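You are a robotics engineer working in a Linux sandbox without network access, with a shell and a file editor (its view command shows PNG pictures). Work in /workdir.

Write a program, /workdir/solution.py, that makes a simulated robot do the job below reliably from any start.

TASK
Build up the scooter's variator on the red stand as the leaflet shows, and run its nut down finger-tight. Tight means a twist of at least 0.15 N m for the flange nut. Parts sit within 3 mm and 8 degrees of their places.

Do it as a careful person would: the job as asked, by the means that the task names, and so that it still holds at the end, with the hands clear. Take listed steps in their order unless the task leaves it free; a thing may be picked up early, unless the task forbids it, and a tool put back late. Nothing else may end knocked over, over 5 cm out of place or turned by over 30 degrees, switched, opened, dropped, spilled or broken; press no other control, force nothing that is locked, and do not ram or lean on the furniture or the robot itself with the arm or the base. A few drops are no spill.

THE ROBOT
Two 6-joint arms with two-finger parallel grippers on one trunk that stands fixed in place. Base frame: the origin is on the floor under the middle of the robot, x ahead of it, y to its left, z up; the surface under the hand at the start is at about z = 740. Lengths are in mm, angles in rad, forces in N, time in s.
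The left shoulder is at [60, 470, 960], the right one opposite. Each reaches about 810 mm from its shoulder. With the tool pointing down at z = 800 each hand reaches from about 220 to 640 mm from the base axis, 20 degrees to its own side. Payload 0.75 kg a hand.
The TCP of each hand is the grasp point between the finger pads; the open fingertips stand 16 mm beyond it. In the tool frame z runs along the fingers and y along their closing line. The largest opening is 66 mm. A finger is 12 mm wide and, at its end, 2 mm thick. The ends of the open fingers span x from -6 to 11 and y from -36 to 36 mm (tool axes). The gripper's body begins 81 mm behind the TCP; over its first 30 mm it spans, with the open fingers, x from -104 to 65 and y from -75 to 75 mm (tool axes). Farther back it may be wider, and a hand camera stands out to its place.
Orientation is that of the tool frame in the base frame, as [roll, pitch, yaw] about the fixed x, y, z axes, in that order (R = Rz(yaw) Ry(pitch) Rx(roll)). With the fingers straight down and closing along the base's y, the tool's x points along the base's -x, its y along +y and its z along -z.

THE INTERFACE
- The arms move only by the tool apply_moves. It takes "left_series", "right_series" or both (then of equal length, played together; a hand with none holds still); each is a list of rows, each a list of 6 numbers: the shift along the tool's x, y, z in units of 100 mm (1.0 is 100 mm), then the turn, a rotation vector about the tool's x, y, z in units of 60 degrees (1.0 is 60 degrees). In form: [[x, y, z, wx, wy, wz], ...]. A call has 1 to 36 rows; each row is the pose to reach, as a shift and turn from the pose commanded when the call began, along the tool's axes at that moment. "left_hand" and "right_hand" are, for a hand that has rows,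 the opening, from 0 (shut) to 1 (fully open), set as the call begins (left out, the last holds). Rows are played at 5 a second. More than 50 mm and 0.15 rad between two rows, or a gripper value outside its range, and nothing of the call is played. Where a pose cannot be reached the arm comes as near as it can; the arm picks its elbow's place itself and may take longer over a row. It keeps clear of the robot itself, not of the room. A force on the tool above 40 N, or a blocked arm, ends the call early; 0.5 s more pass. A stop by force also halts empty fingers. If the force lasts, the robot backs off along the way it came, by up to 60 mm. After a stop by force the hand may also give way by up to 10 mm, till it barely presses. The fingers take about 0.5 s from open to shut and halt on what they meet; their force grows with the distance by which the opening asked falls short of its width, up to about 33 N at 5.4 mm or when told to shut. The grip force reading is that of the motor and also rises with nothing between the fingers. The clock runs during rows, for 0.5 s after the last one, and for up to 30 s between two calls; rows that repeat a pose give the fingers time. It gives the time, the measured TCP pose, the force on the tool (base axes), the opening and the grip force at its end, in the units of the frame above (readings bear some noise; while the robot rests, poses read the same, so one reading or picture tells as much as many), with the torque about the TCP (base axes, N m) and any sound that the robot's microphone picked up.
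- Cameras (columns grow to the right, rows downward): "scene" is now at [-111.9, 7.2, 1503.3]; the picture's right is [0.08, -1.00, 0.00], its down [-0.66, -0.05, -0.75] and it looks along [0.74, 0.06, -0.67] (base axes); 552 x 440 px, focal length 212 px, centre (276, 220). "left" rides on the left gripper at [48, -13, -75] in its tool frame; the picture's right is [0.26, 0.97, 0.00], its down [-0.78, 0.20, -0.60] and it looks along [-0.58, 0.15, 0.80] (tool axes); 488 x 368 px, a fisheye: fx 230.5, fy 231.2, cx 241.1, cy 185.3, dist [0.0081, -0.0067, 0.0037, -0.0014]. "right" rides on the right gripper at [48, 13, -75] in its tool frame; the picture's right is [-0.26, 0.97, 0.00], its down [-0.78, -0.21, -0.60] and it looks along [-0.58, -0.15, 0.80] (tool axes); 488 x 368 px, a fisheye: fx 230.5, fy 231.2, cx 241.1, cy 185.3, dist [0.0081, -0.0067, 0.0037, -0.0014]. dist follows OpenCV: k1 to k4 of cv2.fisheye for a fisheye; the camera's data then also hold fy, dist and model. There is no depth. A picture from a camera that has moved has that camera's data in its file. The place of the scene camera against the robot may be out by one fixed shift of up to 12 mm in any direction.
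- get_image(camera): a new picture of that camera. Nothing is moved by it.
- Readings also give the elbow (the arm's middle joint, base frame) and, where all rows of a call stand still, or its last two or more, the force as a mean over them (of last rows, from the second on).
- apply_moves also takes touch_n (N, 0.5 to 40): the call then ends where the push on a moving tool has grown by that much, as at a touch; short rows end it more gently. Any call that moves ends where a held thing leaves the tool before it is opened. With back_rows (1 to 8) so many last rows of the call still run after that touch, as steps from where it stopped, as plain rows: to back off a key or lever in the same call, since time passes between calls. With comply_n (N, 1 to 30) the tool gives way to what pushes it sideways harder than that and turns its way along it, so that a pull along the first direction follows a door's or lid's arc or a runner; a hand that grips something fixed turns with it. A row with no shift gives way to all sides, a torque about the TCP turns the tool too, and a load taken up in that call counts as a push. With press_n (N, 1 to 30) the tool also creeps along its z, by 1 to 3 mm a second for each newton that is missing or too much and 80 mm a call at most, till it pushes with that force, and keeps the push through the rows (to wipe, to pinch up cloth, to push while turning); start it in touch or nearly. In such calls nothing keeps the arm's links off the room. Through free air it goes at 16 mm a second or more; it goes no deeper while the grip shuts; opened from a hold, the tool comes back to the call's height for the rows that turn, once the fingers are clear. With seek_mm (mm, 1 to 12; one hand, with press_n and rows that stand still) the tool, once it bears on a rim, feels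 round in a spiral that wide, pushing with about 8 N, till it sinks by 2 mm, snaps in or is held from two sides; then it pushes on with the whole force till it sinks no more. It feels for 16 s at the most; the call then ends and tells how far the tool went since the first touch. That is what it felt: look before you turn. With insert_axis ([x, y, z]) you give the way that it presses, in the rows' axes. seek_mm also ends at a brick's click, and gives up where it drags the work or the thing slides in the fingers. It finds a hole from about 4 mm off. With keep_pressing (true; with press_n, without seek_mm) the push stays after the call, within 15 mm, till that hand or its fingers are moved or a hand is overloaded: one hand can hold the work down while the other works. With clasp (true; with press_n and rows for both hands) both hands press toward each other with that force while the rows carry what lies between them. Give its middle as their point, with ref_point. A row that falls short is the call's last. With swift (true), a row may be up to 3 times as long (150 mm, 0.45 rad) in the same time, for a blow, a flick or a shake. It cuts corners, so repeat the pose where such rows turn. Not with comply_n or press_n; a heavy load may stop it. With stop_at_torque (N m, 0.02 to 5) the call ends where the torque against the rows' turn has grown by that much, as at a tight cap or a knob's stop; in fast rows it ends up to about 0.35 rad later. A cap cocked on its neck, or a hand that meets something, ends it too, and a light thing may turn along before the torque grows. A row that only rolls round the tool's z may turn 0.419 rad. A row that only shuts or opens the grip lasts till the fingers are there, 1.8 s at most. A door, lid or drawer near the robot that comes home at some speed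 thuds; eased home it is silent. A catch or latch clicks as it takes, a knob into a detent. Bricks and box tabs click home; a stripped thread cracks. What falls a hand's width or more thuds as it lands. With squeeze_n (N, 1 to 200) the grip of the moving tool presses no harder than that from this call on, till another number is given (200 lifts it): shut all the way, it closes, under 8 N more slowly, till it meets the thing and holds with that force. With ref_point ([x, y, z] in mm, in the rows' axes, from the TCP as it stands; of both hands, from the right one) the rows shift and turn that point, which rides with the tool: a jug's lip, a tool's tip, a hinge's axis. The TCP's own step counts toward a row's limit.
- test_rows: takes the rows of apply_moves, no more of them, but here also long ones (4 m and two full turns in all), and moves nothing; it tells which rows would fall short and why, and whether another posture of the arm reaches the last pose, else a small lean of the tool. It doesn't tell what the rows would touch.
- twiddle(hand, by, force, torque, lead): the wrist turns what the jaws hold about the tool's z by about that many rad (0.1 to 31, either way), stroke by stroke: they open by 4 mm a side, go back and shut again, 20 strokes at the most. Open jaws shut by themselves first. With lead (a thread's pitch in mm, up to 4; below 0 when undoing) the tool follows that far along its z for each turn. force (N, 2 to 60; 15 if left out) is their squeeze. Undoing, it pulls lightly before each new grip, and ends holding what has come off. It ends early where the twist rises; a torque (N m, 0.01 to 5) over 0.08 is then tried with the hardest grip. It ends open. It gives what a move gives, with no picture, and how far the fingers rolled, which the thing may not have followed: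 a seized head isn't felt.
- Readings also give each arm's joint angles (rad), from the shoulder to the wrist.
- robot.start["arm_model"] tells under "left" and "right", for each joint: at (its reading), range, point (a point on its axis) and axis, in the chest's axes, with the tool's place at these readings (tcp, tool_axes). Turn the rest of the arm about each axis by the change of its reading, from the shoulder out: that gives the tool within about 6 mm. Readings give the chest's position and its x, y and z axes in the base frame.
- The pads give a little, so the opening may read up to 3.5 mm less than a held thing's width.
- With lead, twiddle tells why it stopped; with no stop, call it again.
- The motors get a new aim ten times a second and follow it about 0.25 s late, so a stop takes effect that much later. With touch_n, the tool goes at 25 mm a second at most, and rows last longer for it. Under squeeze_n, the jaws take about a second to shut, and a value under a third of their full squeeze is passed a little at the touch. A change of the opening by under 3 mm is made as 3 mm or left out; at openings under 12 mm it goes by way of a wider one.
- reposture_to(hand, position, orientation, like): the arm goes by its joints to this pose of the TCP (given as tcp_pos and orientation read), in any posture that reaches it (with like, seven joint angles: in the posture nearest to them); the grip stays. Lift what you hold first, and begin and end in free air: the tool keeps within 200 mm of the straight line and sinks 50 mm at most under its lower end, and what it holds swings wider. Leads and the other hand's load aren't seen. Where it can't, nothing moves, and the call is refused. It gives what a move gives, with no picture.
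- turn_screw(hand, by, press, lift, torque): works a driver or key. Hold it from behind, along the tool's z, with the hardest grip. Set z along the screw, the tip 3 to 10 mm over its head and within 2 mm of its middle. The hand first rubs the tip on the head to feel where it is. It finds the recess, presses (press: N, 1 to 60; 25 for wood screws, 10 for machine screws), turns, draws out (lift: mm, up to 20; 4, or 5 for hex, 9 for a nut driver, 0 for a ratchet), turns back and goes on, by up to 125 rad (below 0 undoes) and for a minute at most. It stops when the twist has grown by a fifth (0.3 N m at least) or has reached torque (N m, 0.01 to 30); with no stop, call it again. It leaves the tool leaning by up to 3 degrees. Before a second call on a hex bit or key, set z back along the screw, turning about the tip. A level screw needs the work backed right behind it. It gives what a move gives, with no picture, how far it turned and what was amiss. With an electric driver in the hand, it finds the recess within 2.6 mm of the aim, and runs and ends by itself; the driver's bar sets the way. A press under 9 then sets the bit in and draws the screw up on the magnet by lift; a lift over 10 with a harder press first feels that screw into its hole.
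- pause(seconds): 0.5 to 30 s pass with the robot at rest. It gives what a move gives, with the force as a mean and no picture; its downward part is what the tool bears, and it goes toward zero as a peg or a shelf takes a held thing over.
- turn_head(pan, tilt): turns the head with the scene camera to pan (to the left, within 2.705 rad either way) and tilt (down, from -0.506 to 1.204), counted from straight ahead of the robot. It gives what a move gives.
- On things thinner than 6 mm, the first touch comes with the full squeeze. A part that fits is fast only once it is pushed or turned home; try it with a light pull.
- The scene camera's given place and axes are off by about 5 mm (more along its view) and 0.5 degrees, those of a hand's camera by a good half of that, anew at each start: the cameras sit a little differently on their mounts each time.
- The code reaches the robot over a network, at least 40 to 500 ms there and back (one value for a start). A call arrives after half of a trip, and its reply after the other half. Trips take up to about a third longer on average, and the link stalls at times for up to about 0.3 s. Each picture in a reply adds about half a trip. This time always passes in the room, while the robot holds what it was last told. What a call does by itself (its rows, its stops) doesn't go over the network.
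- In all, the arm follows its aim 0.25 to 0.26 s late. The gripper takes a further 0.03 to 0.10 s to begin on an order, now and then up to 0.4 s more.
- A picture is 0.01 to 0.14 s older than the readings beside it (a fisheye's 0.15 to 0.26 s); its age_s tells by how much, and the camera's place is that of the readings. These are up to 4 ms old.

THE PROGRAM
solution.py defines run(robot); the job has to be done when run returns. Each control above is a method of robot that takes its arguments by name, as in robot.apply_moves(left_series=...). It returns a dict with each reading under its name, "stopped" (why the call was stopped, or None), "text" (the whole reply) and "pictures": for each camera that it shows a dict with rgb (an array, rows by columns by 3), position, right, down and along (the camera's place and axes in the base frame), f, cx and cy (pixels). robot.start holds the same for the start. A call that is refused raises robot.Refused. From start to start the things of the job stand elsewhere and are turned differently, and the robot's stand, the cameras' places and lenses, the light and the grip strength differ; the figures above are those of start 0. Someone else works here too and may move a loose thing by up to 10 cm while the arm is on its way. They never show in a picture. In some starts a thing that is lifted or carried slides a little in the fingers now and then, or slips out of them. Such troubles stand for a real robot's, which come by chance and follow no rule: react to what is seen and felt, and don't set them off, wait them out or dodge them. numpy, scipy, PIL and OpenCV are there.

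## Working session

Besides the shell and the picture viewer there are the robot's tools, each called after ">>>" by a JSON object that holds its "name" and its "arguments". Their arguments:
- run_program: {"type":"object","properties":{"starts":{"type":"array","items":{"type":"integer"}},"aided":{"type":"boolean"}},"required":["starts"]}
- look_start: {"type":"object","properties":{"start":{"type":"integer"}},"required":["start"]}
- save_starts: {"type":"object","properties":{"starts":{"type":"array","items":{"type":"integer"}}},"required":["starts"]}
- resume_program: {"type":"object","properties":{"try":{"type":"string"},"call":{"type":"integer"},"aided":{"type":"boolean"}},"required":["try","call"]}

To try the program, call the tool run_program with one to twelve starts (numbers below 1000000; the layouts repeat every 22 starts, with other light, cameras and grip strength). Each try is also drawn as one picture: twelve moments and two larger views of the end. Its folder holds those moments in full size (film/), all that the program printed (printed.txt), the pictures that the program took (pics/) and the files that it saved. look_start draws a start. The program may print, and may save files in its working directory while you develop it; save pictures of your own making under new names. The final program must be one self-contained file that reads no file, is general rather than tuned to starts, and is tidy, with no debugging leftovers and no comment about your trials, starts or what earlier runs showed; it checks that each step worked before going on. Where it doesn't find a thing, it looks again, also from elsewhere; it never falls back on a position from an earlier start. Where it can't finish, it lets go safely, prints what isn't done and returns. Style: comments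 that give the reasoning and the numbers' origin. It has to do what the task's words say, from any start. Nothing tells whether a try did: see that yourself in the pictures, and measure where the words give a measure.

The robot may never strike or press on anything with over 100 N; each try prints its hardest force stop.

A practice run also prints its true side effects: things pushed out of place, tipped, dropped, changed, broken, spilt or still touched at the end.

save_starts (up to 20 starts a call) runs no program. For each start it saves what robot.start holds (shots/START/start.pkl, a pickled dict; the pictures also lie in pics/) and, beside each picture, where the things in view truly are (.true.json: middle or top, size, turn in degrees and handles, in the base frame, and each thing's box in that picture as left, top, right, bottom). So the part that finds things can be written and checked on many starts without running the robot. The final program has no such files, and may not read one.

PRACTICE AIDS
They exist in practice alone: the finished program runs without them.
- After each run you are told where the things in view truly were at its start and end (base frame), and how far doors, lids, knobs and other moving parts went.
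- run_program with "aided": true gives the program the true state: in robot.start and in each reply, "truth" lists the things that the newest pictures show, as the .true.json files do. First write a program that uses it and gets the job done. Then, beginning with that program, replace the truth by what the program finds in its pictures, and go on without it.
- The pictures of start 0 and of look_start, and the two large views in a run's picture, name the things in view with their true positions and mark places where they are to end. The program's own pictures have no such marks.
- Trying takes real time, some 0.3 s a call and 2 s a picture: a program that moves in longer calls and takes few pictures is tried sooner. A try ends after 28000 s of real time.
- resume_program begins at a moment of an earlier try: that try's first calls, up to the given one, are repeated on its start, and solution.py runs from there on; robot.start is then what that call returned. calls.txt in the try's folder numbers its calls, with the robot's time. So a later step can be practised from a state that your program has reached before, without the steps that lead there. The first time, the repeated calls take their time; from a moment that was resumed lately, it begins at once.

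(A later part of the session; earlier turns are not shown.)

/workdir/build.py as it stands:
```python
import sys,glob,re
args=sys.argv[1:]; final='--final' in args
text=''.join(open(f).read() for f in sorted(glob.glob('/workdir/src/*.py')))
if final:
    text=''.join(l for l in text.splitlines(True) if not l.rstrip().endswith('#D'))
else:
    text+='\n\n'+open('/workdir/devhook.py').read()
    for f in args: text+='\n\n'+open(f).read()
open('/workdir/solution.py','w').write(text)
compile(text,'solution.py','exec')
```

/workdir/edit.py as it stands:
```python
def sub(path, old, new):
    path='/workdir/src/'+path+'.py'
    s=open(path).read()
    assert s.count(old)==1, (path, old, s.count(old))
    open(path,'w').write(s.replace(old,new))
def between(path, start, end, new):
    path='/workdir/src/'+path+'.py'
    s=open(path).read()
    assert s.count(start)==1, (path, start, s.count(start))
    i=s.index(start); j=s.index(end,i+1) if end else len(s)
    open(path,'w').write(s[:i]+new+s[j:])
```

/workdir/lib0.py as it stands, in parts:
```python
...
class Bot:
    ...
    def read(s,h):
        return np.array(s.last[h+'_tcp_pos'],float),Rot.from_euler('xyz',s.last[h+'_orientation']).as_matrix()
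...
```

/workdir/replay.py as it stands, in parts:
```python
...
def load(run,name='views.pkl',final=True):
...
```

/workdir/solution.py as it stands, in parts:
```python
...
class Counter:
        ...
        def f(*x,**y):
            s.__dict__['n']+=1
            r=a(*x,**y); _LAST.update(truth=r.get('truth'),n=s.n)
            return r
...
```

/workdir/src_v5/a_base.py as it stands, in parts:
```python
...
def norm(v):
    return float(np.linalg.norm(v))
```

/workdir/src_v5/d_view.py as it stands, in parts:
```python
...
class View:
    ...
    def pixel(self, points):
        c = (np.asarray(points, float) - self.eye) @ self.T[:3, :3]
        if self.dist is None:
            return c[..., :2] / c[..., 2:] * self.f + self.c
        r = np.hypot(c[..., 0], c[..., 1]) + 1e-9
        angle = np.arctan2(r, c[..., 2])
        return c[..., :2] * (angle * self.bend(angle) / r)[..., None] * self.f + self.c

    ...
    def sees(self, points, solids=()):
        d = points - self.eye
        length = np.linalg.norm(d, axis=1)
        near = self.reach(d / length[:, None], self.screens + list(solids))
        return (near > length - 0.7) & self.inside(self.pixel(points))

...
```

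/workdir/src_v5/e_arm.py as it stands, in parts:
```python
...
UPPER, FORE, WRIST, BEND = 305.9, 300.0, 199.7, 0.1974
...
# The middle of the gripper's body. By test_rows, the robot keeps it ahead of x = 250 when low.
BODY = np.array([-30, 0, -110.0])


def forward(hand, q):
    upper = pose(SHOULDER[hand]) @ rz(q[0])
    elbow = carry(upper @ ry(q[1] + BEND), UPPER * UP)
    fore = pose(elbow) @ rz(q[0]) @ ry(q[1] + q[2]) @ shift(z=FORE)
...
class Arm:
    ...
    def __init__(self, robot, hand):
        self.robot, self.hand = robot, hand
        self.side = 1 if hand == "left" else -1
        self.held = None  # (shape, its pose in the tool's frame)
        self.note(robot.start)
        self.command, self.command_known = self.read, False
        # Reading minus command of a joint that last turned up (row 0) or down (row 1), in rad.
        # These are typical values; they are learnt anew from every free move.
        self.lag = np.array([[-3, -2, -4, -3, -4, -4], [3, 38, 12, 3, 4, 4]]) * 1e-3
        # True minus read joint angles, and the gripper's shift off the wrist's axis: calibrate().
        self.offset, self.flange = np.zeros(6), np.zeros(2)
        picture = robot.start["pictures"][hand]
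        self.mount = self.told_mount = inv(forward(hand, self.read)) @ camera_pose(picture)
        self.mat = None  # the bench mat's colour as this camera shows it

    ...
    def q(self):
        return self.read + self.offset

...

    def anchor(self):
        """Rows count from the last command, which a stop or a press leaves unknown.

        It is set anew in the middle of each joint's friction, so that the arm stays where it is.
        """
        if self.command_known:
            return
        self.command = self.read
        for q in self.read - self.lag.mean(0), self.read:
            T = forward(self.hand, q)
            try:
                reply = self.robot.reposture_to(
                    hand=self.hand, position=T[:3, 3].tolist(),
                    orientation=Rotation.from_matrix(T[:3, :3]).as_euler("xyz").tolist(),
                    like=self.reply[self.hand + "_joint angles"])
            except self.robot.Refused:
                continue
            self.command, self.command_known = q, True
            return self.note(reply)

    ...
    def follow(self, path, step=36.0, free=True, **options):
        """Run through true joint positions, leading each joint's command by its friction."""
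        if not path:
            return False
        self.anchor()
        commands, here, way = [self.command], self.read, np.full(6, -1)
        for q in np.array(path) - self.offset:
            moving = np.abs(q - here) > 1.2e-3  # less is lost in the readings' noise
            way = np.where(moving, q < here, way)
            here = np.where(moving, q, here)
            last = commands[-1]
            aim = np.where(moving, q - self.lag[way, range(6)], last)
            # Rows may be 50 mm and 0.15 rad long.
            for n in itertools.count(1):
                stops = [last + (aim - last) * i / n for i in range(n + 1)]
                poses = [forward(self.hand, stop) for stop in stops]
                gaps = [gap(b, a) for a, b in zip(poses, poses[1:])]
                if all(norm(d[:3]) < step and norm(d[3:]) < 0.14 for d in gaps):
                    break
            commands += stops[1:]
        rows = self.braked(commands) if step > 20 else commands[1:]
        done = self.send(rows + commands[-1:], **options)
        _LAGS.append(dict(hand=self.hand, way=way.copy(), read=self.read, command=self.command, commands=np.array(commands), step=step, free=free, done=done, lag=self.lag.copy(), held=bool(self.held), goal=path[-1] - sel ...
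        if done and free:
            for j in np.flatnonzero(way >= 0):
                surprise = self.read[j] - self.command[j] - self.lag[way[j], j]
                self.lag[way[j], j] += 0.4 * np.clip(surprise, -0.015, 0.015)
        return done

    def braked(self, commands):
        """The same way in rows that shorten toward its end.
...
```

```bash
cd /workdir && python3 - <<'E'
exec(open('edit.py').read())
sub('e_arm','''BODY = np.array([-30, 0, -110.0])
''','''BODY = np.array([-30, 0, -110.0])
# Reading minus command (rad) of each joint after it has turned up (row 0) or down (row 1), and
# what the shoulder adds per mm of the wrist's reach. Fitted to readings; good to about 1 mm.
LAG = np.array([[-1.3, -7.9, -0.5, -0.7, -1.8, -2.3], [1.6, 2.3, 13.5, 2.7, 3.5, 0.5]]) * 1e-3
SAG = np.array([[0, 0.026, 0, 0, 0, 0], [0, 0.093, 0, 0, 0, 0]]) * 1e-3
''')
between('e_arm','''        # Reading minus command of a joint that last turned up''','''        # True minus read joint''','''        self.extra_lag = np.zeros((2, 6))  # what the last free moves showed beyond LAG and SAG
''')
sub('e_arm','''    def anchor(self):''','''    def lag(self, q):
        reach = UPPER * np.sin(q[1] + BEND) + FORE * np.sin(q[1] + q[2])
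        return LAG + SAG * reach + self.extra_lag

    def anchor(self):''')
sub('e_arm','self.read - self.lag.mean(0)','self.read - self.lag(self.read).mean(0)')
sub('e_arm','''        self.anchor()
        commands, here, way''','''        self.anchor()
        if step > 20:  # a long way; what was learnt here holds less at its end
            self.extra_lag /= 2
        commands, here, way''')
sub('e_arm','q - self.lag[way, range(6)]','q - self.lag(q)[way, range(6)]')
sub('e_arm','lag=self.lag.copy()','lag=self.lag(self.read)')
between('e_arm','''            for j in np.flatnonzero(way >= 0):''','''        return done

    def braked''','''            surprise = self.read - self.command - self.lag(self.read)
            surprise *= way == np.array([[0], [1]])
            self.extra_lag = np.clip(self.extra_lag + 0.4 * surprise.clip(-0.012, 0.012), -0.012, 0.012)
''')
E
grep -n "lag" src/*.py | head -20; cat runs/026_start113/printed.txt | grep -n "plate" | head -60
```

```text
src/e_arm.py:64:        self.extra_lag = np.zeros((2, 6))  # what the last free moves showed beyond LAG and SAG
src/e_arm.py:102:    def lag(self, q):
src/e_arm.py:104:        return LAG + SAG * reach + self.extra_lag
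src/e_arm.py:114:        for q in self.read - self.lag(self.read).mean(0), self.read:
src/e_arm.py:148:            self.extra_lag /= 2
src/e_arm.py:155:            aim = np.where(moving, q - self.lag(q)[way, range(6)], last)
src/e_arm.py:166:        _LAGS.append(dict(hand=self.hand, way=way.copy(), read=self.read, command=self.command, commands=np.array(commands), step=step, free=free, done=done, lag=self.lag(self.read), held=bool(self.held), goal=path[-1] - self.offset))  #D
src/e_arm.py:168:            surprise = self.read - self.command - self.lag(self.read)
src/e_arm.py:170:            self.extra_lag = np.clip(self.extra_lag + 0.4 * surprise.clip(-0.012, 0.012), -0.012, 0.012)
27:   plate [466.2 -147.8 762.7 | z -0.16 0.00 0.99 yaw 26.4] 0.87 0.71 [0.42, 0.43, 0.46, 0.56, 0.59, 0.61]
28:   plate [466.3 -147.8 762.7 | z -0.16 0.00 0.99 yaw 26.4] 0.87 0.71 [0.42, 0.43, 0.46, 0.56, 0.59, 0.61]
33:[('plate', [466.0, -148.0, 763.0]), ('boss', [643.0, 118.0, 750.0]), ('yellow', [568.0, -160.0, 757.0]), ('yellow', [570.0, 305.0, 757.0]), ('yellow', [596.0, -323.0, 748.0]), ('yellow', [547.0, 175.0, 757.0]), ('yellow', [644.0, -195.0, 757.0]), ('yellow', [504.0, -279.0, 757.0]), ('yellow', [522.0, 270.0, 757.0]), ('yellow', [593.0, 204.0, 757.0]), ('green', [598.0, 205.0, 757.0]), ('green', [490.0, 402.0, 748.0]), ('green', [643.0, 278.0, 757.0])]
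172:  examine 83 [('plate', '0.85', '[466.7 -147.7 762.6 | z -0.16 0.00 0.99 yaw 26.4]'), ('plate', '0.69', '[466.7 -147.7 762.6 | z -0.16 0.00 0.99 yaw -34.2]')]
173:  examine 84 [('plate', '0.85', '[466.7 -147.8 762.5 | z -0.16 0.00 0.99 yaw 26.4]'), ('plate', '0.68', '[466.7 -147.8 762.5 | z -0.16 0.00 0.99 yaw 86.2]')]
174:plan plate cost 6 ('right', 30, 'lean 9', 42, True, '')
185:   plate [396.1 -45.3 744.4 | z 0.13 -0.04 0.99 yaw 80.8] 0.20 0.11 [0.03, 0.04, 0.1]
186:   plate [397.1 -37.5 759.1 | z 0.08 -0.23 0.97 yaw 31.6] 0.20 0.14 [0.06, 0.11, 0.11]
187:   plate [402.2 -32.4 761.3 | z 0.31 -0.47 0.83 yaw 128.6] 0.54 0.32 [0.04, 0.13, 0.39]
188:   plate [402.6 -33.3 762.9 | z 0.34 -0.50 0.80 yaw 128.0] 0.53 0.32 [0.03, 0.15, 0.4]
189:[('green', [490.0, 402.0, 748.0]), ('green', [643.0, 278.0, 757.0]), ('nut', [505.0, -281.0, 756.0]), ('plate', [403.0, -33.0, 763.0]), ('yellow', [508.0, 232.0, 757.0]), ('green', [513.0, 230.0, 757.0])]
190:  examine 102 [('plate', '0.20', '[408.3 -39.7 761.0 | z 0.09 -0.26 0.96 yaw 122.9]'), ('plate', '0.20', '[406.6 -35.7 764.8 | z 0.34 -0.52 0.78 yaw 128.4]')]
191:  examine 103 [('plate', '0.30', '[401.6 -40.8 769.2 | z 0.34 -0.47 0.81 yaw 128.3]'), ('plate', '0.21', '[397.2 -37.2 760.4 | z -0.08 -0.26 0.96 yaw 5.6]')]
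193:  examine 104 [('plate', '0.26', '[401.5 -41.3 770.9 | z 0.33 -0.49 0.81 yaw 128.8]'), ('plate', '0.18', '[397.2 -37.0 760.0 | z -0.09 -0.27 0.96 yaw 5.3]')]
194:plan plate cost 14 ('right', 30, 'lean 36', 42, True, '')
209:  seat plate 0.35 0.39 745 [0.9 -0.5 60.9 | z 0.01 -0.01 1.00 yaw 0.1] (0.9 -0.5 1.9 | 0.5 0.4 0.1)
210:CHECKPOINT plate1 call 382 cpu 95
```

```bash
cd /workdir && sed -n 170,262p runs/026_start113/printed.txt | cut -c1-200; ls runs/026_start113 | head -30; ls runs/026_start113/pics | wc -l
```

```text
  seat roller 0.60 0.72 177 [29.9 16.2 41.4 | z 0.47 -0.88 0.06 yaw 28.1] (0.3 0.4 0.9 | -3.3 -2.0 0.0)
  seat roller 0.62 0.76 110 [0.2 34.6 41.0 | z 1.00 0.00 0.01 yaw 89.8] (0.7 0.4 0.2 | -0.7 -0.2 0.0)
  examine 83 [('plate', '0.85', '[466.7 -147.7 762.6 | z -0.16 0.00 0.99 yaw 26.4]'), ('plate', '0.69', '[466.7 -147.7 762.6 | z -0.16 0.00 0.99 yaw -34.2]')]
  examine 84 [('plate', '0.85', '[466.7 -147.8 762.5 | z -0.16 0.00 0.99 yaw 26.4]'), ('plate', '0.68', '[466.7 -147.8 762.5 | z -0.16 0.00 0.99 yaw 86.2]')]
plan plate cost 6 ('right', 30, 'lean 9', 42, True, '')
  pre-grasp 85 0.85 (-0.6 -0.0 0.1 | 0.2 -0.2 0.0)
  at grasp (-0.9 0.2 0.1 | 0.1 -0.2 0.1)
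  hold 86 w 29.0 0.83 0.85 314 (0.1 0.0 -0.1 | 0.0 -0.1 -0.0)
right arm stopped: stopped in row 17 (right hand): the held thing left the tool; the commanded pose is now the measured one
a part has slipped out of the right hand
  stand in 87 right 0.78 613 (0.0 0.0 -0.0 | 0.0 -0.0 -0.0)
calibrated [ 1.2 -0.2 -0.1 -3.4  1.2 -3.   0.2 -0.5 -0.  -0.   0.1 -0.1  0.5 -1.3  0.7 -1.4] rms 0.61 13
   arrived (0.1 0.8 -14.8 | 0.5 1.4 -0.1)
   arrived (0.1 0.5 -7.8 | 0.3 0.9 0.1)
   arrived (-1.6 -0.8 -8.9 | -0.4 0.7 -0.4)
   plate [396.1 -45.3 744.4 | z 0.13 -0.04 0.99 yaw 80.8] 0.20 0.11 [0.03, 0.04, 0.1]
   plate [397.1 -37.5 759.1 | z 0.08 -0.23 0.97 yaw 31.6] 0.20 0.14 [0.06, 0.11, 0.11]
   plate [402.2 -32.4 761.3 | z 0.31 -0.47 0.83 yaw 128.6] 0.54 0.32 [0.04, 0.13, 0.39]
   plate [402.6 -33.3 762.9 | z 0.34 -0.50 0.80 yaw 128.0] 0.53 0.32 [0.03, 0.15, 0.4]
[('green', [490.0, 402.0, 748.0]), ('green', [643.0, 278.0, 757.0]), ('nut', [505.0, -281.0, 756.0]), ('plate', [403.0, -33.0, 763.0]), ('yellow', [508.0, 232.0, 757.0]), ('green', [513.0, 230.0, 757.
  examine 102 [('plate', '0.20', '[408.3 -39.7 761.0 | z 0.09 -0.26 0.96 yaw 122.9]'), ('plate', '0.20', '[406.6 -35.7 764.8 | z 0.34 -0.52 0.78 yaw 128.4]')]
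  examine 103 [('plate', '0.30', '[401.6 -40.8 769.2 | z 0.34 -0.47 0.81 yaw 128.3]'), ('plate', '0.21', '[397.2 -37.2 760.4 | z -0.08 -0.26 0.96 yaw 5.6]')]
   arrived (-0.4 -0.5 -7.5 | -0.7 0.5 0.3)
  examine 104 [('plate', '0.26', '[401.5 -41.3 770.9 | z 0.33 -0.49 0.81 yaw 128.8]'), ('plate', '0.18', '[397.2 -37.0 760.0 | z -0.09 -0.27 0.96 yaw 5.3]')]
plan plate cost 14 ('right', 30, 'lean 36', 42, True, '')
  pre-grasp 105 0.32 (-0.6 -4.4 1.8 | -0.7 0.9 1.1)
  at grasp (-0.6 2.2 -7.4 | -0.6 0.2 0.1)
  hold 106 w 28.0 0.20 0.22 315 (-5.2 1.2 -2.1 | 1.1 -2.9 -0.6)
   arrived (-5.4 3.1 -13.3 | -0.7 0.4 0.5)
  hold 107 w 28.0 0.22 0.24 313 (-3.6 -2.7 -3.1 | 1.1 -3.0 0.4)
  stand in 107 right 0.86 91 (0.2 0.5 -0.1 | -0.1 -0.1 -0.0)
  feel (0, 0) over (-0.5 -0.9 33.5 | -0.3 0.1 -0.3) then (0.9 1.4 24.2 | 0.4 -0.2 0.1) top 30.5 [6.7, 11.1, 16.7]
  hold 108 w 27.6 0.21 0.22 310 (-2.7 -1.3 -2.0 | 0.0 -1.2 0.2)
  stand in 108 right 0.89 112 (0.3 0.5 -0.1 | -0.1 0.0 0.1)
  down (3.4 6.6 23.4 | 2.5 -1.4 -0.0) [-4.9, -6.9, 23.0]
   arrived (-4.4 -1.3 5.9 | 4.6 -2.2 0.2)
  stand in 109 right 0.77 256 (-0.6 -0.1 -0.0 | -0.1 0.1 0.1)
   arrived (-3.1 -3.8 -5.4 | 3.1 -1.5 -0.2)
  stand in 110 right 0.88 246 (-0.1 0.1 -0.3 | -0.1 -0.1 0.0)
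  seat plate 0.35 0.39 745 [0.9 -0.5 60.9 | z 0.01 -0.01 1.00 yaw 0.1] (0.9 -0.5 1.9 | 0.5 0.4 0.1)
CHECKPOINT plate1 call 382 cpu 95
  examine 111 [('slide', '0.34', '[488.8 400.9 750.4 | z 0.26 0.96 0.05 yaw 161.0]'), ('slide', '0.32', '[492.8 399.7 748.5 | z -0.66 0.32 -0.68 yaw -22.4]')]
  examine 112 [('slide', '0.65', '[490.2 400.4 746.8 | z 0.36 0.93 0.01 yaw 13.0]'), ('slide', '0.30', '[491.9 405.3 743.1 | z 0.29 0.74 0.61 yaw 68.6]')]
plan slide cost 212 ('left', 20, 'lean 41', 32, False, '')
  pre-grasp 113 0.71 (1.3 1.9 -0.3 | -1.2 2.4 0.5)
  at grasp (-1.0 -0.5 -0.8 | -0.2 0.2 -0.2)
  hold 114 w 19.2 0.74 0.83 108 (-0.6 0.3 -0.1 | 0.3 -1.0 -0.6)
  hold 115 w 19.2 0.74 0.89 107 (-0.1 0.1 0.2 | -0.1 0.1 -0.2)
   press 2 (0.4 -0.2 -3.6 | 0.1 -0.1 -0.1) [-4.6, 7.1, 7.9]
  laid [336.7 222.9 746.0 | z 0.77 0.64 -0.00 yaw -76.3] foot 739.9 lean 39
  examine 116 [('slide', '0.67', '[333.7 220.9 746.0 | z 0.79 0.62 0.01 yaw 9.4]'), ('slide', '0.53', '[333.7 220.9 746.1 | z 0.78 0.62 0.02 yaw -159.1]')]
plan slide cost 102 ('left', 20, 'lean 34', 32, False, '')
  pre-grasp 117 0.73 (-1.3 -0.9 -0.0 | 0.6 1.9 -1.0)
  at grasp (0.5 0.4 -0.6 | -0.2 0.2 0.1)
  hold 118 w 19.2 0.76 0.79 88 (-0.5 0.3 -0.5 | 0.1 -1.4 -0.2)
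  hold 119 w 19.2 0.64 0.71 86 (-0.4 0.1 0.4 | 0.4 -1.3 -0.4)
   press 2 (0.3 -0.0 -2.6 | 0.1 0.0 0.1) [-4.7, 8.0, 9.0]
  laid [333.8 270.9 750.3 | z 0.00 0.00 1.00 yaw 60.6] foot 741.0 lean 52
  examine 120 [('slide', '0.85', '[332.5 269.0 748.3 | z 0.01 0.02 1.00 yaw 59.9]'), ('slide', '0.72', '[332.4 269.1 748.6 | z 0.01 0.00 1.00 yaw -119.8]')]
plan slide cost 3 ('left', 20, 'lean 1', 32, True, '')
  pre-grasp 121 0.67 (0.2 -0.2 0.8 | 1.0 -0.1 -0.6)
  at grasp (0.2 1.1 -0.0 | -0.2 0.1 0.1)
  hold 122 w 19.2 0.75 0.86 113 (0.1 0.3 -0.1 | -0.6 -0.4 -0.2)
  hold 123 w 19.2 0.63 0.69 114 (0.1 0.0 0.2 | -0.1 -1.0 -0.3)
  stand in 123 left 0.69 329 (0.0 -0.0 0.1 | 0.1 -0.3 -0.0)
  feel (0, 0) over (0.1 0.3 12.7 | 0.0 0.3 0.0) then (0.0 0.4 -0.5 | 0.1 -0.1 -0.2) top 9.0 [2.4, -3.8, 3.8]
   press 10 (2.5 -2.1 -16.9 | -0.5 -0.5 0.3) [1.7, -4.0, 16.9]
  down (2.6 -1.7 -17.3 | -0.4 -0.6 0.1) [1.7, -4.0, 16.9]
  stand in 124 left 0.76 394 (-0.5 0.1 -0.3 | 0.1 0.1 -0.4)
  stand in 125 left 0.77 453 (0.8 -0.2 -0.4 | 0.0 -0.4 0.3)
  seat slide 0.11 0.29 207 [-25.4 -43.6 56.8 | z 0.05 0.02 1.00 yaw -122.0] (0.4 -0.2 -0.5 | -1.7 -2.7 -2.0)
  stand in 126 left 0.76 201 (0.3 -0.5 0.0 | 0.1 0.2 -0.1)
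  stand in 127 left 0.72 223 (-0.8 -0.0 -0.5 | 0.3 0.0 0.1)
  seat slide 0.19 0.41 393 [-25.2 -43.7 56.6 | z 0.05 0.02 1.00 yaw -122.6] (0.4 -0.0 -0.7 | -1.9 -2.7 -2.6)
a slide does not sit well
CHECKPOINT slide0 call 452 cpu 113
  examine 128 [('slide', '0.17', '[295.7 45.4 805.7 | z 0.62 0.78 0.01 yaw -38.5]'), ('slide', '0.16', '[296.5 45.7 804.6 | z 0.03 -0.00 -1.00 yaw 141.0]')]
  examine 129 [('slide', '0.12', '[295.9 45.1 804.9 | z 0.62 0.78 0.02 yaw -38.7]'), ('slide', '0.12', '[286.3 40.7 805.9 | z -0.68 -0.73 -0.04 yaw 136.8]')]
  examine 130 [('slide', '0.10', '[296.7 45.6 803.6 | z 0.03 0.01 -1.00 yaw 142.0]'), ('slide', '0.10', '[296.0 45.0 804.5 | z 0.63 0.77 0.02 yaw -39.2]')]
  examine 131 [('slide', '0.18', '[296.3 46.0 801.6 | z -0.74 0.68 -0.02 yaw 157.9]'), ('slide', '0.17', '[291.2 51.8 805.3 | z 0.67 0.74 -0.01 yaw 138.1]')]
  examine 132 [('slide', '0.15', '[292.7 39.0 799.2 | z -0.16 -0.99 0.00 yaw -51.3]'), ('slide', '0.15', '[296.7 45.6 800.5 | z -0.72 0.68 -0.11 yaw 155.7]')]
  examine 133 [('slide', '0.15', '[297.1 45.3 799.8 | z -0.67 0.72 -0.16 yaw 159.9]'), ('slide', '0.14', '[299.2 51.3 806.0 | z -0.01 -0.01 -1.00 yaw 135.1]')]
  examine 134 [('slide', '0.18', '[296.3 47.0 805.8 | z -0.64 0.45 0.62 yaw 144.9]'), ('slide', '0.17', '[295.8 48.1 805.3 | z 0.01 -0.02 -1.00 yaw -40.4]')]
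  examine 135 [('slide', '0.13', '[295.1 48.4 806.4 | z 0.01 -0.05 -1.00 yaw -42.9]'), ('slide', '0.12', '[295.9 46.6 805.7 | z 0.02 -0.04 -1.00 yaw 143.0]')]
  examine 136 [('slide', '0.12', '[295.3 48.4 806.1 | z 0.03 -0.04 -1.00 yaw -43.7]'), ('slide', '0.12', '[296.1 46.6 805.0 | z 0.02 -0.03 -1.00 yaw 144.5]')]
  examine 137 [('slide', '0.19', '[294.9 46.5 806.3 | z 0.64 0.77 -0.01 yaw -39.5]'), ('slide', '0.16', '[297.9 44.7 801.2 | z -0.57 -0.82 0.04 yaw -71.6]')]
  examine 138 [('slide', '0.13', '[295.4 45.6 805.4 | z 0.03 -0.04 -1.00 yaw 142.9]'), ('slide', '0.12', '[294.6 46.6 807.2 | z 0.66 0.75 -0.03 yaw -41.4]')]
  examine 139 [('slide', '0.12', '[295.2 45.8 805.4 | z 0.03 -0.05 -1.00 yaw 143.9]'), ('slide', '0.10', '[294.3 46.7 807.4 | z 0.65 0.76 -0.04 yaw -40.8]')]
  examine 140 [('slide', '0.17', '[295.6 46.8 807.1 | z -0.60 0.52 0.61 yaw 144.5]'), ('slide', '0.17', '[296.3 45.8 805.0 | z 0.02 -0.04 -1.00 yaw 140.5]')]
  examine 141 [('slide', '0.13', '[295.5 46.6 806.7 | z -0.61 0.54 0.59 yaw 143.0]'), ('slide', '0.12', '[296.6 45.7 804.0 | z 0.03 -0.02 -1.00 yaw 141.9]')]
  examine 142 [('slide', '0.11', '[295.6 46.6 806.2 | z -0.62 0.52 0.59 yaw 144.8]'), ('slide', '0.11', '[296.8 45.7 803.7 | z 0.02 -0.02 -1.00 yaw 142.8]')]
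  examine 143 [('slide', '0.19', '[295.2 45.5 805.2 | z 0.69 0.72 -0.02 yaw -43.7]'), ('slide', '0.16', '[295.8 48.0 805.2 | z 0.81 0.59 0.02 yaw 124.3]')]
  examine 144 [('slide', '0.13', '[294.8 45.4 806.7 | z 0.04 -0.04 -1.00 yaw 140.2]'), ('slide', '0.12', '[296.1 47.8 804.8 | z 0.81 0.59 -0.01 yaw 126.6]')]
boss1.ck
pics
plate1.ck
printed.txt
roller1.ck
roller2.ck
roller3.ck
roller4.ck
roller5.ck
roller6.ck
slide0.ck
solution.py
survey.ck
708
```

```bash
cd /workdir && ls runs/026_start113/pics | sed -n 170,220p | tr '\n' ' '; python3 - <<'E'
import glob,cv2,numpy as np
F=sorted(glob.glob('/workdir/runs/026_start113/pics/*.png')); print(len(F),F[:6])
F=[f for f in F if not f.endswith('scene.png')][2:]
idx=[86,87,88,102,103,104,105,106,107,108,109,110]
ims=[]
for i in idx:
    im=np.ascontiguousarray(cv2.imread(F[i])[::-1,::-1]); cv2.putText(im,str(i),(5,15),0,0.5,(255,255,255)); ims.append(im)
cv2.imwrite('/tmp/m.png',np.vstack([np.hstack(ims[k:k+4]) for k in (0,4,8)]))
E
```

```text
338_left.png 340_left.json 340_left.png 344_right.json 344_right.png 346_right.json 346_right.png 348_right.json 348_right.png 354_right.json 354_right.png 362_right.json 362_right.png 365_left.json 365_left.png 368_right.json 368_right.png 370_left.json 370_left.png 372_left.json 372_left.png 375_left.json 375_left.png 378_left.json 378_left.png 380_left.json 380_left.png 382_left.json 382_left.png 385_right.json 385_right.png 387_right.json 387_right.png 389_right.json 389_right.png 391_right.json 391_right.png 393_right.json 393_right.png 396_right.json 396_right.png 399_right.json 399_right.png 401_right.json 401_right.png 403_right.json 403_right.png 405_right.json 405_right.png 414_right.json 414_right.png 354 ['/workdir/runs/026_start113/pics/000_left.png', '/workdir/runs/026_start113/pics/000_right.png',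 '/workdir/runs/026_start113/pics/000_scene.png', '/workdir/runs/026_start113/pics/004_left.png', '/workdir/runs/026_start113/pics/006_left.png', '/workdir/runs/026_start113/pics/009_left.png']
```

View /tmp/m.png

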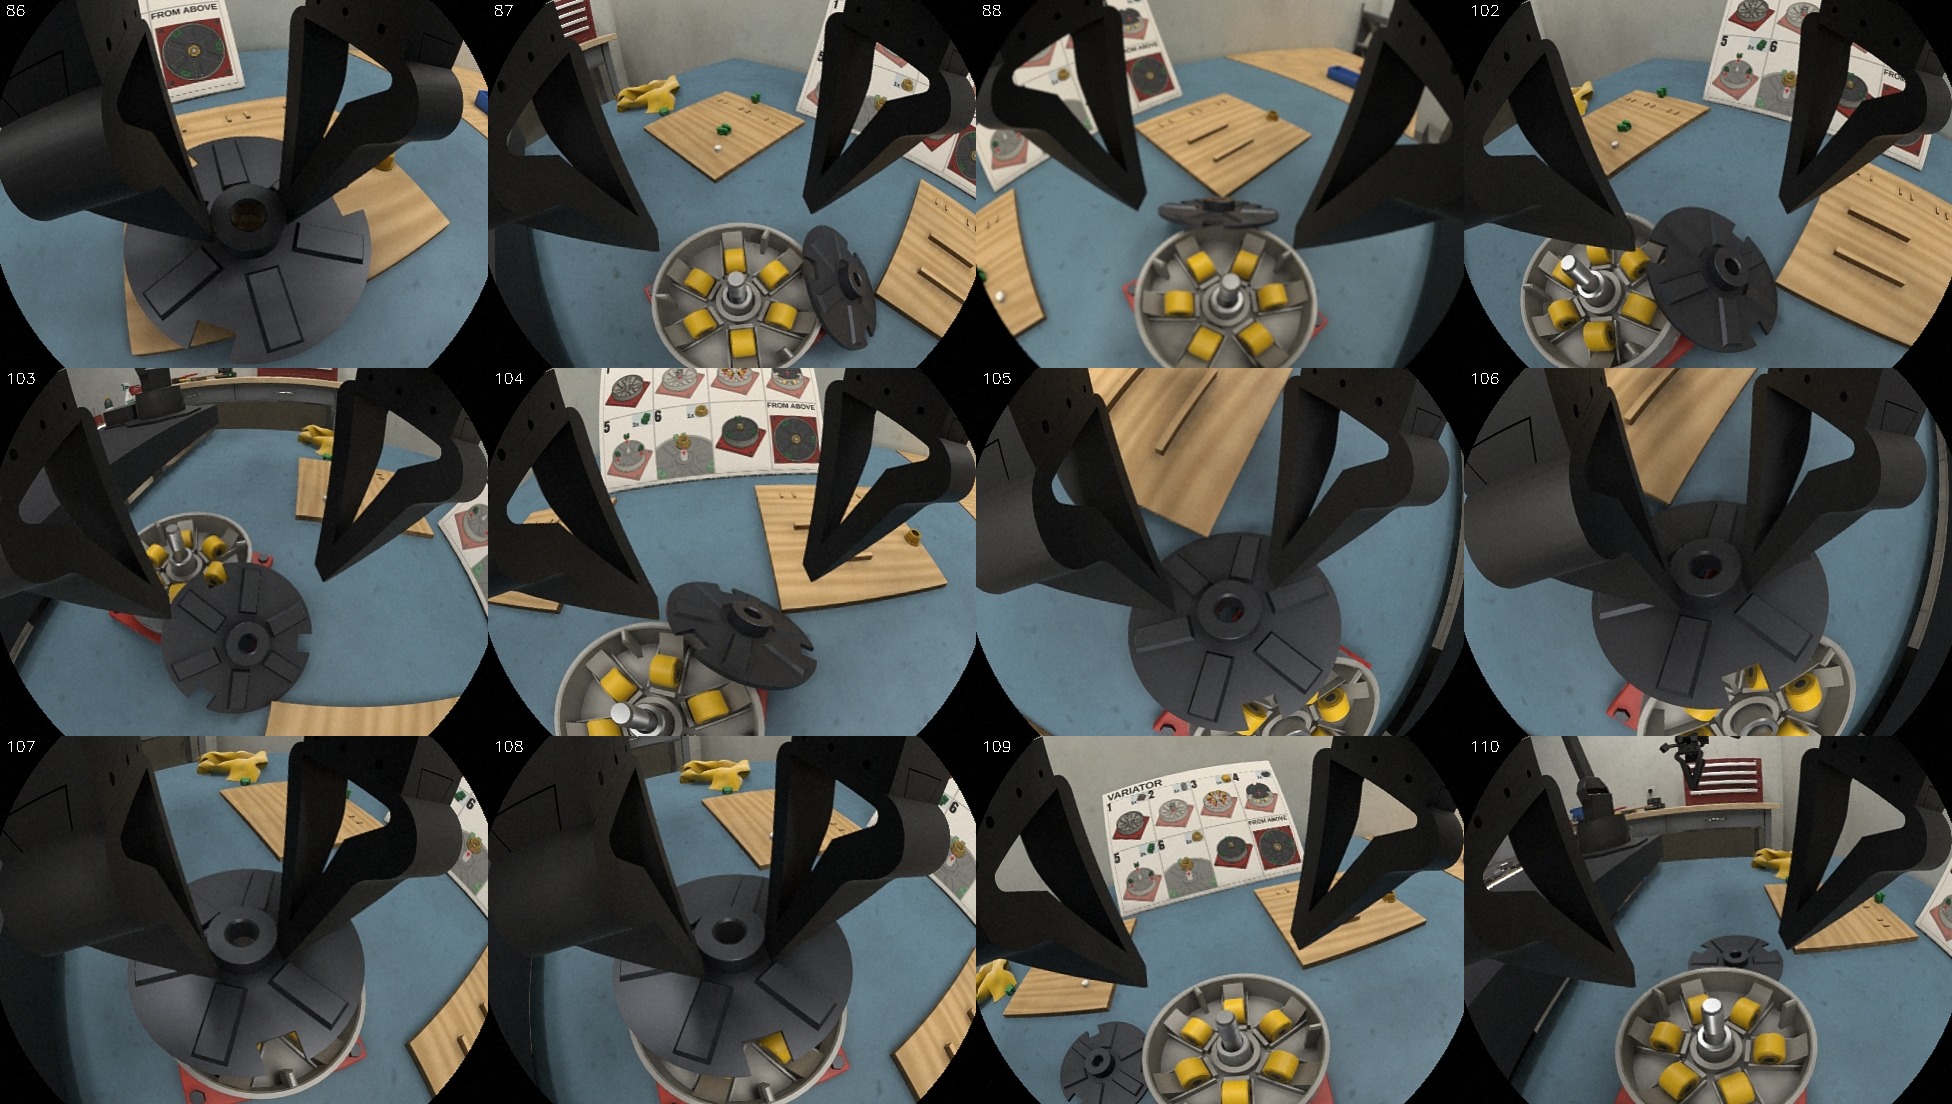

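```bash
cd /workdir && for r in runs/02[1-6]*; do n=$(grep -c "" $r/printed.txt); echo "== $r $n"; grep -n -B3 -E "left the tool|slipped out|not in the fingers" $r/printed.txt | cut -c1-150 | grep -E "plan|left the tool|slipped|not in the|hold|feel|down" ; done; cat res.py
```

```text
== runs/021_start67 463
175-  hold 131 w 13.6 0.75 0.81 56 (-0.2 0.1 0.2 | 0.1 -0.0 0.2)
177-  down (-0.7 -0.1 2.2 | 0.1 0.3 0.3) [-2.0, 2.4, 5.7]
178:left arm stopped: stopped in row 6 (left hand): the held thing left the tool; the commanded pose is now the measured one
== runs/021_start81 344
40:right arm stopped: stopped in row 6 (right hand): the held thing left the tool; the commanded pose is now the measured one
== runs/022_start67 3
== runs/023_start101 651
116-  hold 59 w 13.9 0.61 0.67 60 (-1.1 0.4 2.3 | 1.0 -0.3 1.6)
118-  feel (0, 0) over (-0.4 -0.0 11.5 | -0.0 0.2 -0.2) then (0.5 -0.2 2.0 | -0.4 0.1 -0.2) top 7.0 [1.2, -0.7, 3.2]
119:left arm stopped: stopped in row 5 (left hand): the held thing left the tool; the commanded pose is now the measured one
== runs/023_start90 407
40:right arm stopped: stopped in row 10 (right hand): the held thing left the tool; the commanded pose is now the measured one
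353-plan nut cost 235 ('right', 19, 'lean 36', 31, False)
356:the nut is not in the fingers as planned
== runs/024_start111 304
== runs/024_start118 337
47:left arm stopped: stopped in row 7 (left hand): the held thing left the tool; the commanded pose is now the measured one
59:left arm stopped: stopped in row 7 (left hand): the held thing left the tool; the commanded pose is now the measured one
== runs/024_start123 317
56:left arm stopped: stopped in row 9 (left hand): the held thing left the tool; the commanded pose is now the measured one
78:left arm stopped: stopped in row 8 (left hand): the held thing left the tool; the commanded pose is now the measured one
== runs/025_start114 288
163-plan plate cost 6 ('right', 30, 'lean 9', 42, True, '')
166:right arm stopped: stopped in row 7 (right hand): the held thing left the tool; the commanded pose is now the measured one
167:the plate is not in the fingers as planned
241:the nut is not in the fingers as planned
== runs/025_start122 331
== runs/025_start127 220
== runs/025_start128 274
== runs/026_start110 249
== runs/026_start113 458
156-  hold 78 w 13.6 0.67 0.75 55 (1.2 0.2 -0.1 | 0.3 1.5 -0.2)
158-  feel (0, 0) over (-0.7 -0.0 11.5 | -0.0 0.4 -0.3) then (-0.6 0.8 2.5 | 0.2 0.2 -0.1) top 7.0 [2.7, 4.5, 7.4]
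159:right arm stopped: stopped in row 5 (right hand): the held thing left the tool; the commanded pose is now the measured one
177-  hold 86 w 29.0 0.83 0.85 314 (0.1 0.0 -0.1 | 0.0 -0.1 -0.0)
178:right arm stopped: stopped in row 17 (right hand): the held thing left the tool; the commanded pose is now the measured one
179:a part has slipped out of the right hand
== runs/026_start115 276
== runs/026_start116 294
47-plan boss cost 1 ('left', 22, 'lean 1', 34, True, '')
50:left arm stopped: stopped in row 8 (left hand): the held thing left the tool; the commanded pose is now the measured one
51:the boss is not in the fingers as planned
== runs/026_start117 300
163-  hold 78 w 13.8 0.75 0.82 51 (-0.1 0.1 0.3 | 0.0 0.0 0.1)
165-  feel (0, 0) over (0.4 0.1 10.6 | 0.0 0.1 0.1) then (-0.3 0.5 0.6 | -0.1 0.1 0.0) top 7.0 [1.0, -0.3, 3.1]
166:left arm stopped: stopped in row 6 (left hand): the held thing left the tool; the commanded pose is now the measured one
import sys,subprocess,pickle
run,ck=sys.argv[1:3]
open('/workdir/exp/_res.py','w').write("""
_Fitter=Fitter
def Fitter(robot):
    w=dev_load(_Fitter,robot.r,'/workdir/runs/%s/%s.ck'); w.get_to_know=lambda:None
    do=w.do_step
    def step(kind,count):
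        order=[k for k,_ in STEPS]; last=max([order.index(k) for k,_ in w.bench.fitted]+[0])
        if order.index(kind)>=last: do(kind,count)
    w.do_step=step
    return w
"""%(run,ck))
subprocess.run(['python3','/workdir/build.py','/workdir/exp/_res.py']+sys.argv[3:])
print([l for l in open('/workdir/runs/%s/printed.txt'%run) if l.startswith('CHECKPOINT '+ck+' ')])
```

```bash
cd /workdir && cat > t47.py <<'E'
exec(open('/workdir/replay.py').read())
import ast
for run in sys.argv[1:]:
    L=open(f'runs/{run}/printed.txt').read().splitlines()
    first=ast.literal_eval([l for l in L if l.startswith("[(")][0])
    arms,V=load(run)
    T={}
    for v in V[:18]:
        for t in v.truth or []:
            if t['name'] in('roller weight','slide piece','flange nut','steel boss','ramp plate'): T[tuple(np.round(np.array(t['centre'])/8))+(t['name'],)]=t
    print(run,len(T),len(first))
    for t in T.values():
        c=np.array(t['centre']); d=[norm((c-p)[:2]) for k,p in first]
        if min(d)>8: 
            print('  missing',t['name'],c,'nearest',first[np.argmin(d)])
            print('     ',[(v.index,v.pixel(c).round().tolist(),round(norm(c-v.eye))) for v in V[:18] if v.sees(c[None])[0] and norm(c-v.eye)<400])
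    for k,p in first:
        if min(norm((np.array(t['centre'])-p)[:2]) for t in T.values())>8: print('  extra',k,p)
    print('  ',[ (i,l) for i,l in enumerate(L) if 'forgetting' in l or 'in sight' in l])
E
python3 t47.py 026_start110 026_start115 026_start116 025_start122 026_start117 025_start114
```

```text
026_start110 12 13
  extra green [551.0, 213.0, 757.0]
   [(119, 'no roller is in sight')]
026_start115 12 14
   [(131, 'no roller is in sight')]
026_start116 12 22
  missing roller weight [ 513. -230.  759.] nearest ('yellow', [465.0, -203.0, 757.0])
      [(6, [303.0, 237.0], 397), (7, [383.0, 139.0], 311), (8, [357.0, 12.0], 253), (10, [148.0, 123.0], 261), (11, [77.0, 160.0], 352), (17, [64.0, 145.0], 359)]
  extra yellow [433.0, -141.0, 757.0]
  extra yellow [465.0, -203.0, 757.0]
  extra yellow [473.0, -177.0, 757.0]
  extra yellow [438.0, -100.0, 757.0]
  extra yellow [632.0, -107.0, 757.0]
  extra yellow [443.0, -179.0, 757.0]
  extra yellow [503.0, 240.0, 757.0]
  extra yellow [632.0, 159.0, 757.0]
  extra yellow [617.0, 170.0, 757.0]
  extra yellow [618.0, -184.0, 757.0]
   [(45, '  forgetting yellow [503.2 239.7 757. ] in view 20'), (65, '  forgetting yellow [ 464.9 -203.1  757. ] in view 30'), (66, '  forgetting yellow [ 442.7 -179.   757. ] in view 30'), (67, '  forgetting yellow [ 473.1 -177.1  757. ] in view 31'), (96, '  forgetting yellow [ 617.8 -184.4  757. ] in view 47'), (99, '  forgetting yellow [ 607.7 -108.4  757. ] in view 48'), (100, '  forgetting yellow [632.3 159.1 757. ] in view 51'), (104, '  forgetting yellow [ 631.6 -106.6  757. ] in view 53'), (170, 'no roller is in sight'), (174, '  forgetting yellow [633.5 157.  757. ] in view 100'), (176, '  forgetting yellow [ 593.8 -282.   748. ] in view 111'), (177, '  forgetting yellow [ 539.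  -291.1  748. ] in view 111'), (179, '  forgetting yellow [ 547.1 -227.7  748. ] in view 113'), (180, '  forgetting yellow [ 499.9 -280.6  748. ] in view 113'), (181, '  forgetting yellow [ 568.  -237.1  748. ] in view 113'), (186, '  forgetting yellow [ 582.9 -259.8  748. ] in view 114'), (187, '  forgetting yellow [ 620.7 -280.6  748. ] in view 115'), (208, 'no plate is in sight'), (216, 'no plate is in sight'), (227, '  forgetting yellow [572.9 -94.4 757. ] in view 153'), (229, 'no plate is in sight'), (239, '  forgetting yellow [457.1 158.5 757. ] in view 163'), (240, '  forgetting yellow [ 472.7 -176.   757. ] in view 169'), (241, '  forgetting yellow [ 431.8 -119.   757. ] in view 169'), (243, 'no plate is in sight'), (253, '  forgetting yellow [576.5 -84.6 757. ] in view 183'), (255, 'no plate is in sight'), (265, 'no plate is in sight'), (272, '  forgetting yellow [477.4 167.2 757. ] in view 208'), (274, 'no plate is in sight'), (284, 'no plate is in sight')]
025_start122 12 12
  missing roller weight [ 536. -388.  759.] nearest ('yellow', [546.0, -385.0, 757.0])
      [(6, [198.0, 219.0], 371), (7, [252.0, 136.0], 264), (10, [27.0, 77.0], 338), (17, [35.0, 157.0], 394)]
  extra yellow [546.0, -385.0, 757.0]
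   [(165, 'no roller is in sight')]
026_start117 12 12
   []
025_start114 12 12
   []
```

```bash
cd /workdir && cat > t48.py <<'E'
exec(open('/workdir/replay.py').read())
# when did things move by themselves?
for run in sys.argv[1:]:
    arms,V=load(run); print(run)
    seen=[]
    for v in V:
        for t in v.truth or []:
            if t['name'] in('roller weight','slide piece','flange nut','steel boss','ramp plate'):
                c=np.array(t['centre'])
                if c[2]<772 and all(n!=t['name'] or norm(c-p)>6 for n,p in seen):
                    seen.append((t['name'],c))
                    if v.index>17: print('  view',v.index,t['name'],c,t['tilt'])
E
python3 t48.py 026_start110 026_start115 025_start122; grep -n -B12 "no roller" runs/026_start110/printed.txt | cut -c1-170;  grep -n -A3 "no roller" runs/026_start110/printed.txt | cut -c1-250; grep -m1 "^\[(" runs/026_start110/printed.txt; grep -n "examine" runs/026_start110/printed.txt | cut -c1-90 | head -20
```

```text
026_start110
  view 28 roller weight [ 552. -264.  759.] 95
026_start115
  view 27 roller weight [400. 241. 747.] 90
  view 28 roller weight [396. 204. 747.] 90
  view 60 roller weight [ 677. -279.  770.] 91
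  view 62 roller weight [ 337. -275.  750.] 162
  view 87 roller weight [339. 271. 750.] 38
  view 119 slide piece [335. 269. 750.] 0
025_start122
  view 20 slide piece [432.  30. 768.] 96
  view 22 slide piece [334. 223. 746.] 90
  view 58 roller weight [494.  70. 759.] 174
  view 63 roller weight [340. 327. 750.] 97
  view 73 roller weight [ 657. -428.  771.] 91
  view 75 roller weight [ 332. -274.  750.] 97
  view 120 slide piece [338. 264. 750.] 0
  view 148 flange nut [ 332. -271.  767.] 5
  view 149 flange nut [ 332. -273.  746.] 0
108-  examine 56 [('roller', '0.70', '[664.6 308.7 749.8 | z -0.64 -0.77 0.05 yaw 52.3]'), ('roller', '0.39', '[664.8 309.1 749.3 | z 0.82 -0.48 0.31 yaw 155.4]')]
109-plan roller cost 67 ('left', 15, 'lean 15', 27, True, '')
110-  pre-grasp 57 0.66 (0.4 -0.5 0.1 | 0.4 -0.3 2.1)
111-  at grasp (-0.2 0.1 0.0 | -0.2 -0.1 -0.1)
112-  hold 58 w 13.9 0.81 0.84 49 (0.6 0.2 -0.5 | 0.5 -0.2 -0.3)
113-  hold 59 w 13.9 0.59 0.67 58 (0.3 -0.5 -1.2 | 0.2 0.5 -0.3)
114-  stand in 59 left 0.85 481 (-0.5 0.4 -0.5 | 0.1 0.2 0.0)
115-  feel (0, 0) over (0.1 0.1 11.3 | 0.1 0.0 -0.1) then (0.7 -0.2 3.5 | 0.1 -0.1 -0.1) top 7.0 [0.3, 0.9, 8.8]
116-  stand in 60 left 0.79 639 (-0.3 -0.5 0.5 | -0.3 0.3 -0.1)
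117-  stand in 61 left 0.86 424 (0.4 -0.1 0.4 | -0.0 0.1 0.1)
118-  seat roller 0.68 0.77 145 [30.2 -16.8 41.6 | z 0.51 0.86 -0.01 yaw 149.4] (-1.0 0.4 0.6 | 0.8 -0.5 0.0)
119-CHECKPOINT roller5 call 213 cpu 49
120:no roller is in sight
120:no roller is in sight
121-  stand in 63 right 0.80 638 (-0.0 -0.0 0.0 | -0.0 -0.0 0.0)
122-calibrated [-0.3 -0.1  0.2  2.2  0.5  2.3  0.6 -0.1 -0.1 -0.2  0.1  1.2 -0.9  1.7  0.8  0.6] rms 0.69 14
123-   arrived (-2.0 -1.7 -13.2 | -0.8 1.4 -0.3)
[('plate', [466.0, -128.0, 762.0]), ('boss', [611.0, 379.0, 759.0]), ('yellow', [564.0, -123.0, 757.0]), ('yellow', [570.0, 363.0, 757.0]), ('yellow', [651.0, -158.0, 757.0]), ('yellow', [551.0, 173.0, 757.0]), ('yellow', [488.0, -239.0, 757.0]), ('yellow', [413.0, -283.0, 748.0]), ('yellow', [666.0, 309.0, 748.0]), ('yellow', [550.0, 212.0, 757.0]), ('green', [439.0, 199.0, 757.0]), ('green', [551.0, 213.0, 757.0]), ('green', [481.0, 302.0, 757.0])]
42:  examine 20 [('boss', '0.59', '[620.3 377.8 763.4 | z -0.42 -0.09 0.90 yaw 17.4]'), ('
43:  examine 21 [('boss', '0.56', '[608.4 377.2 767.1 | z 0.00 -0.00 1.00 yaw 1.7]'), ('bo
56:  examine 27 [('nut', '0.85', '[413.6 -280.7 747.8 | z -0.02 -0.00 1.00 yaw -9.6]'), ('
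57:  examine 30 [('roller', '0.72', '[545.6 171.6 759.6 | z -1.00 -0.05 -0.02 yaw 175.3]')
69:  examine 36 [('roller', '0.62', '[564.6 -123.2 759.5 | z 0.34 -0.94 0.01 yaw 162.9]'),
82:  examine 42 [('roller', '0.68', '[570.6 361.2 758.8 | z -0.63 -0.78 -0.05 yaw -128.5]'
94:  examine 48 [('roller', '0.77', '[647.7 -157.5 760.6 | z 0.89 -0.46 0.00 yaw 140.8]'),
95:  examine 49 [('roller', '0.77', '[648.6 -157.4 759.8 | z 0.88 -0.48 0.02 yaw 172.0]'),
107:  examine 55 [('roller', '0.63', '[663.9 308.8 750.4 | z -0.64 -0.77 0.03 yaw 53.7]'),
108:  examine 56 [('roller', '0.70', '[664.6 308.7 749.8 | z -0.64 -0.77 0.05 yaw 52.3]'),
125:  examine 78 [('roller', '0.80', '[553.9 -260.0 759.6 | z -0.95 -0.32 -0.02 yaw -158.4
146:  examine 86 [('plate', '0.83', '[466.0 -127.8 761.8 | z -0.16 0.00 0.99 yaw -48.9]'),
147:  examine 87 [('plate', '0.80', '[466.2 -127.9 761.5 | z -0.16 0.00 0.99 yaw -48.8]'),
162:  examine 94 [('slide', '0.77', '[438.5 197.4 757.3 | z -0.01 0.01 1.00 yaw 126.9]'), 
163:  examine 95 [('slide', '0.79', '[438.2 197.7 758.4 | z -0.03 0.02 1.00 yaw 126.6]'), 
179:  examine 101 [('slide', '0.84', '[479.8 298.0 756.8 | z -0.02 0.01 1.00 yaw 0.7]'), (
193:  examine 107 [('slide', '0.72', '[545.6 210.6 756.5 | z -0.01 -0.00 1.00 yaw -160.8]'
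212:  examine 115 [('nut', '0.77', '[413.6 -280.9 747.5 | z -0.02 -0.00 1.00 yaw 50.0]'), 
213:  examine 116 [('nut', '0.78', '[413.9 -280.7 746.9 | z -0.02 -0.02 1.00 yaw 50.4]'), 
```

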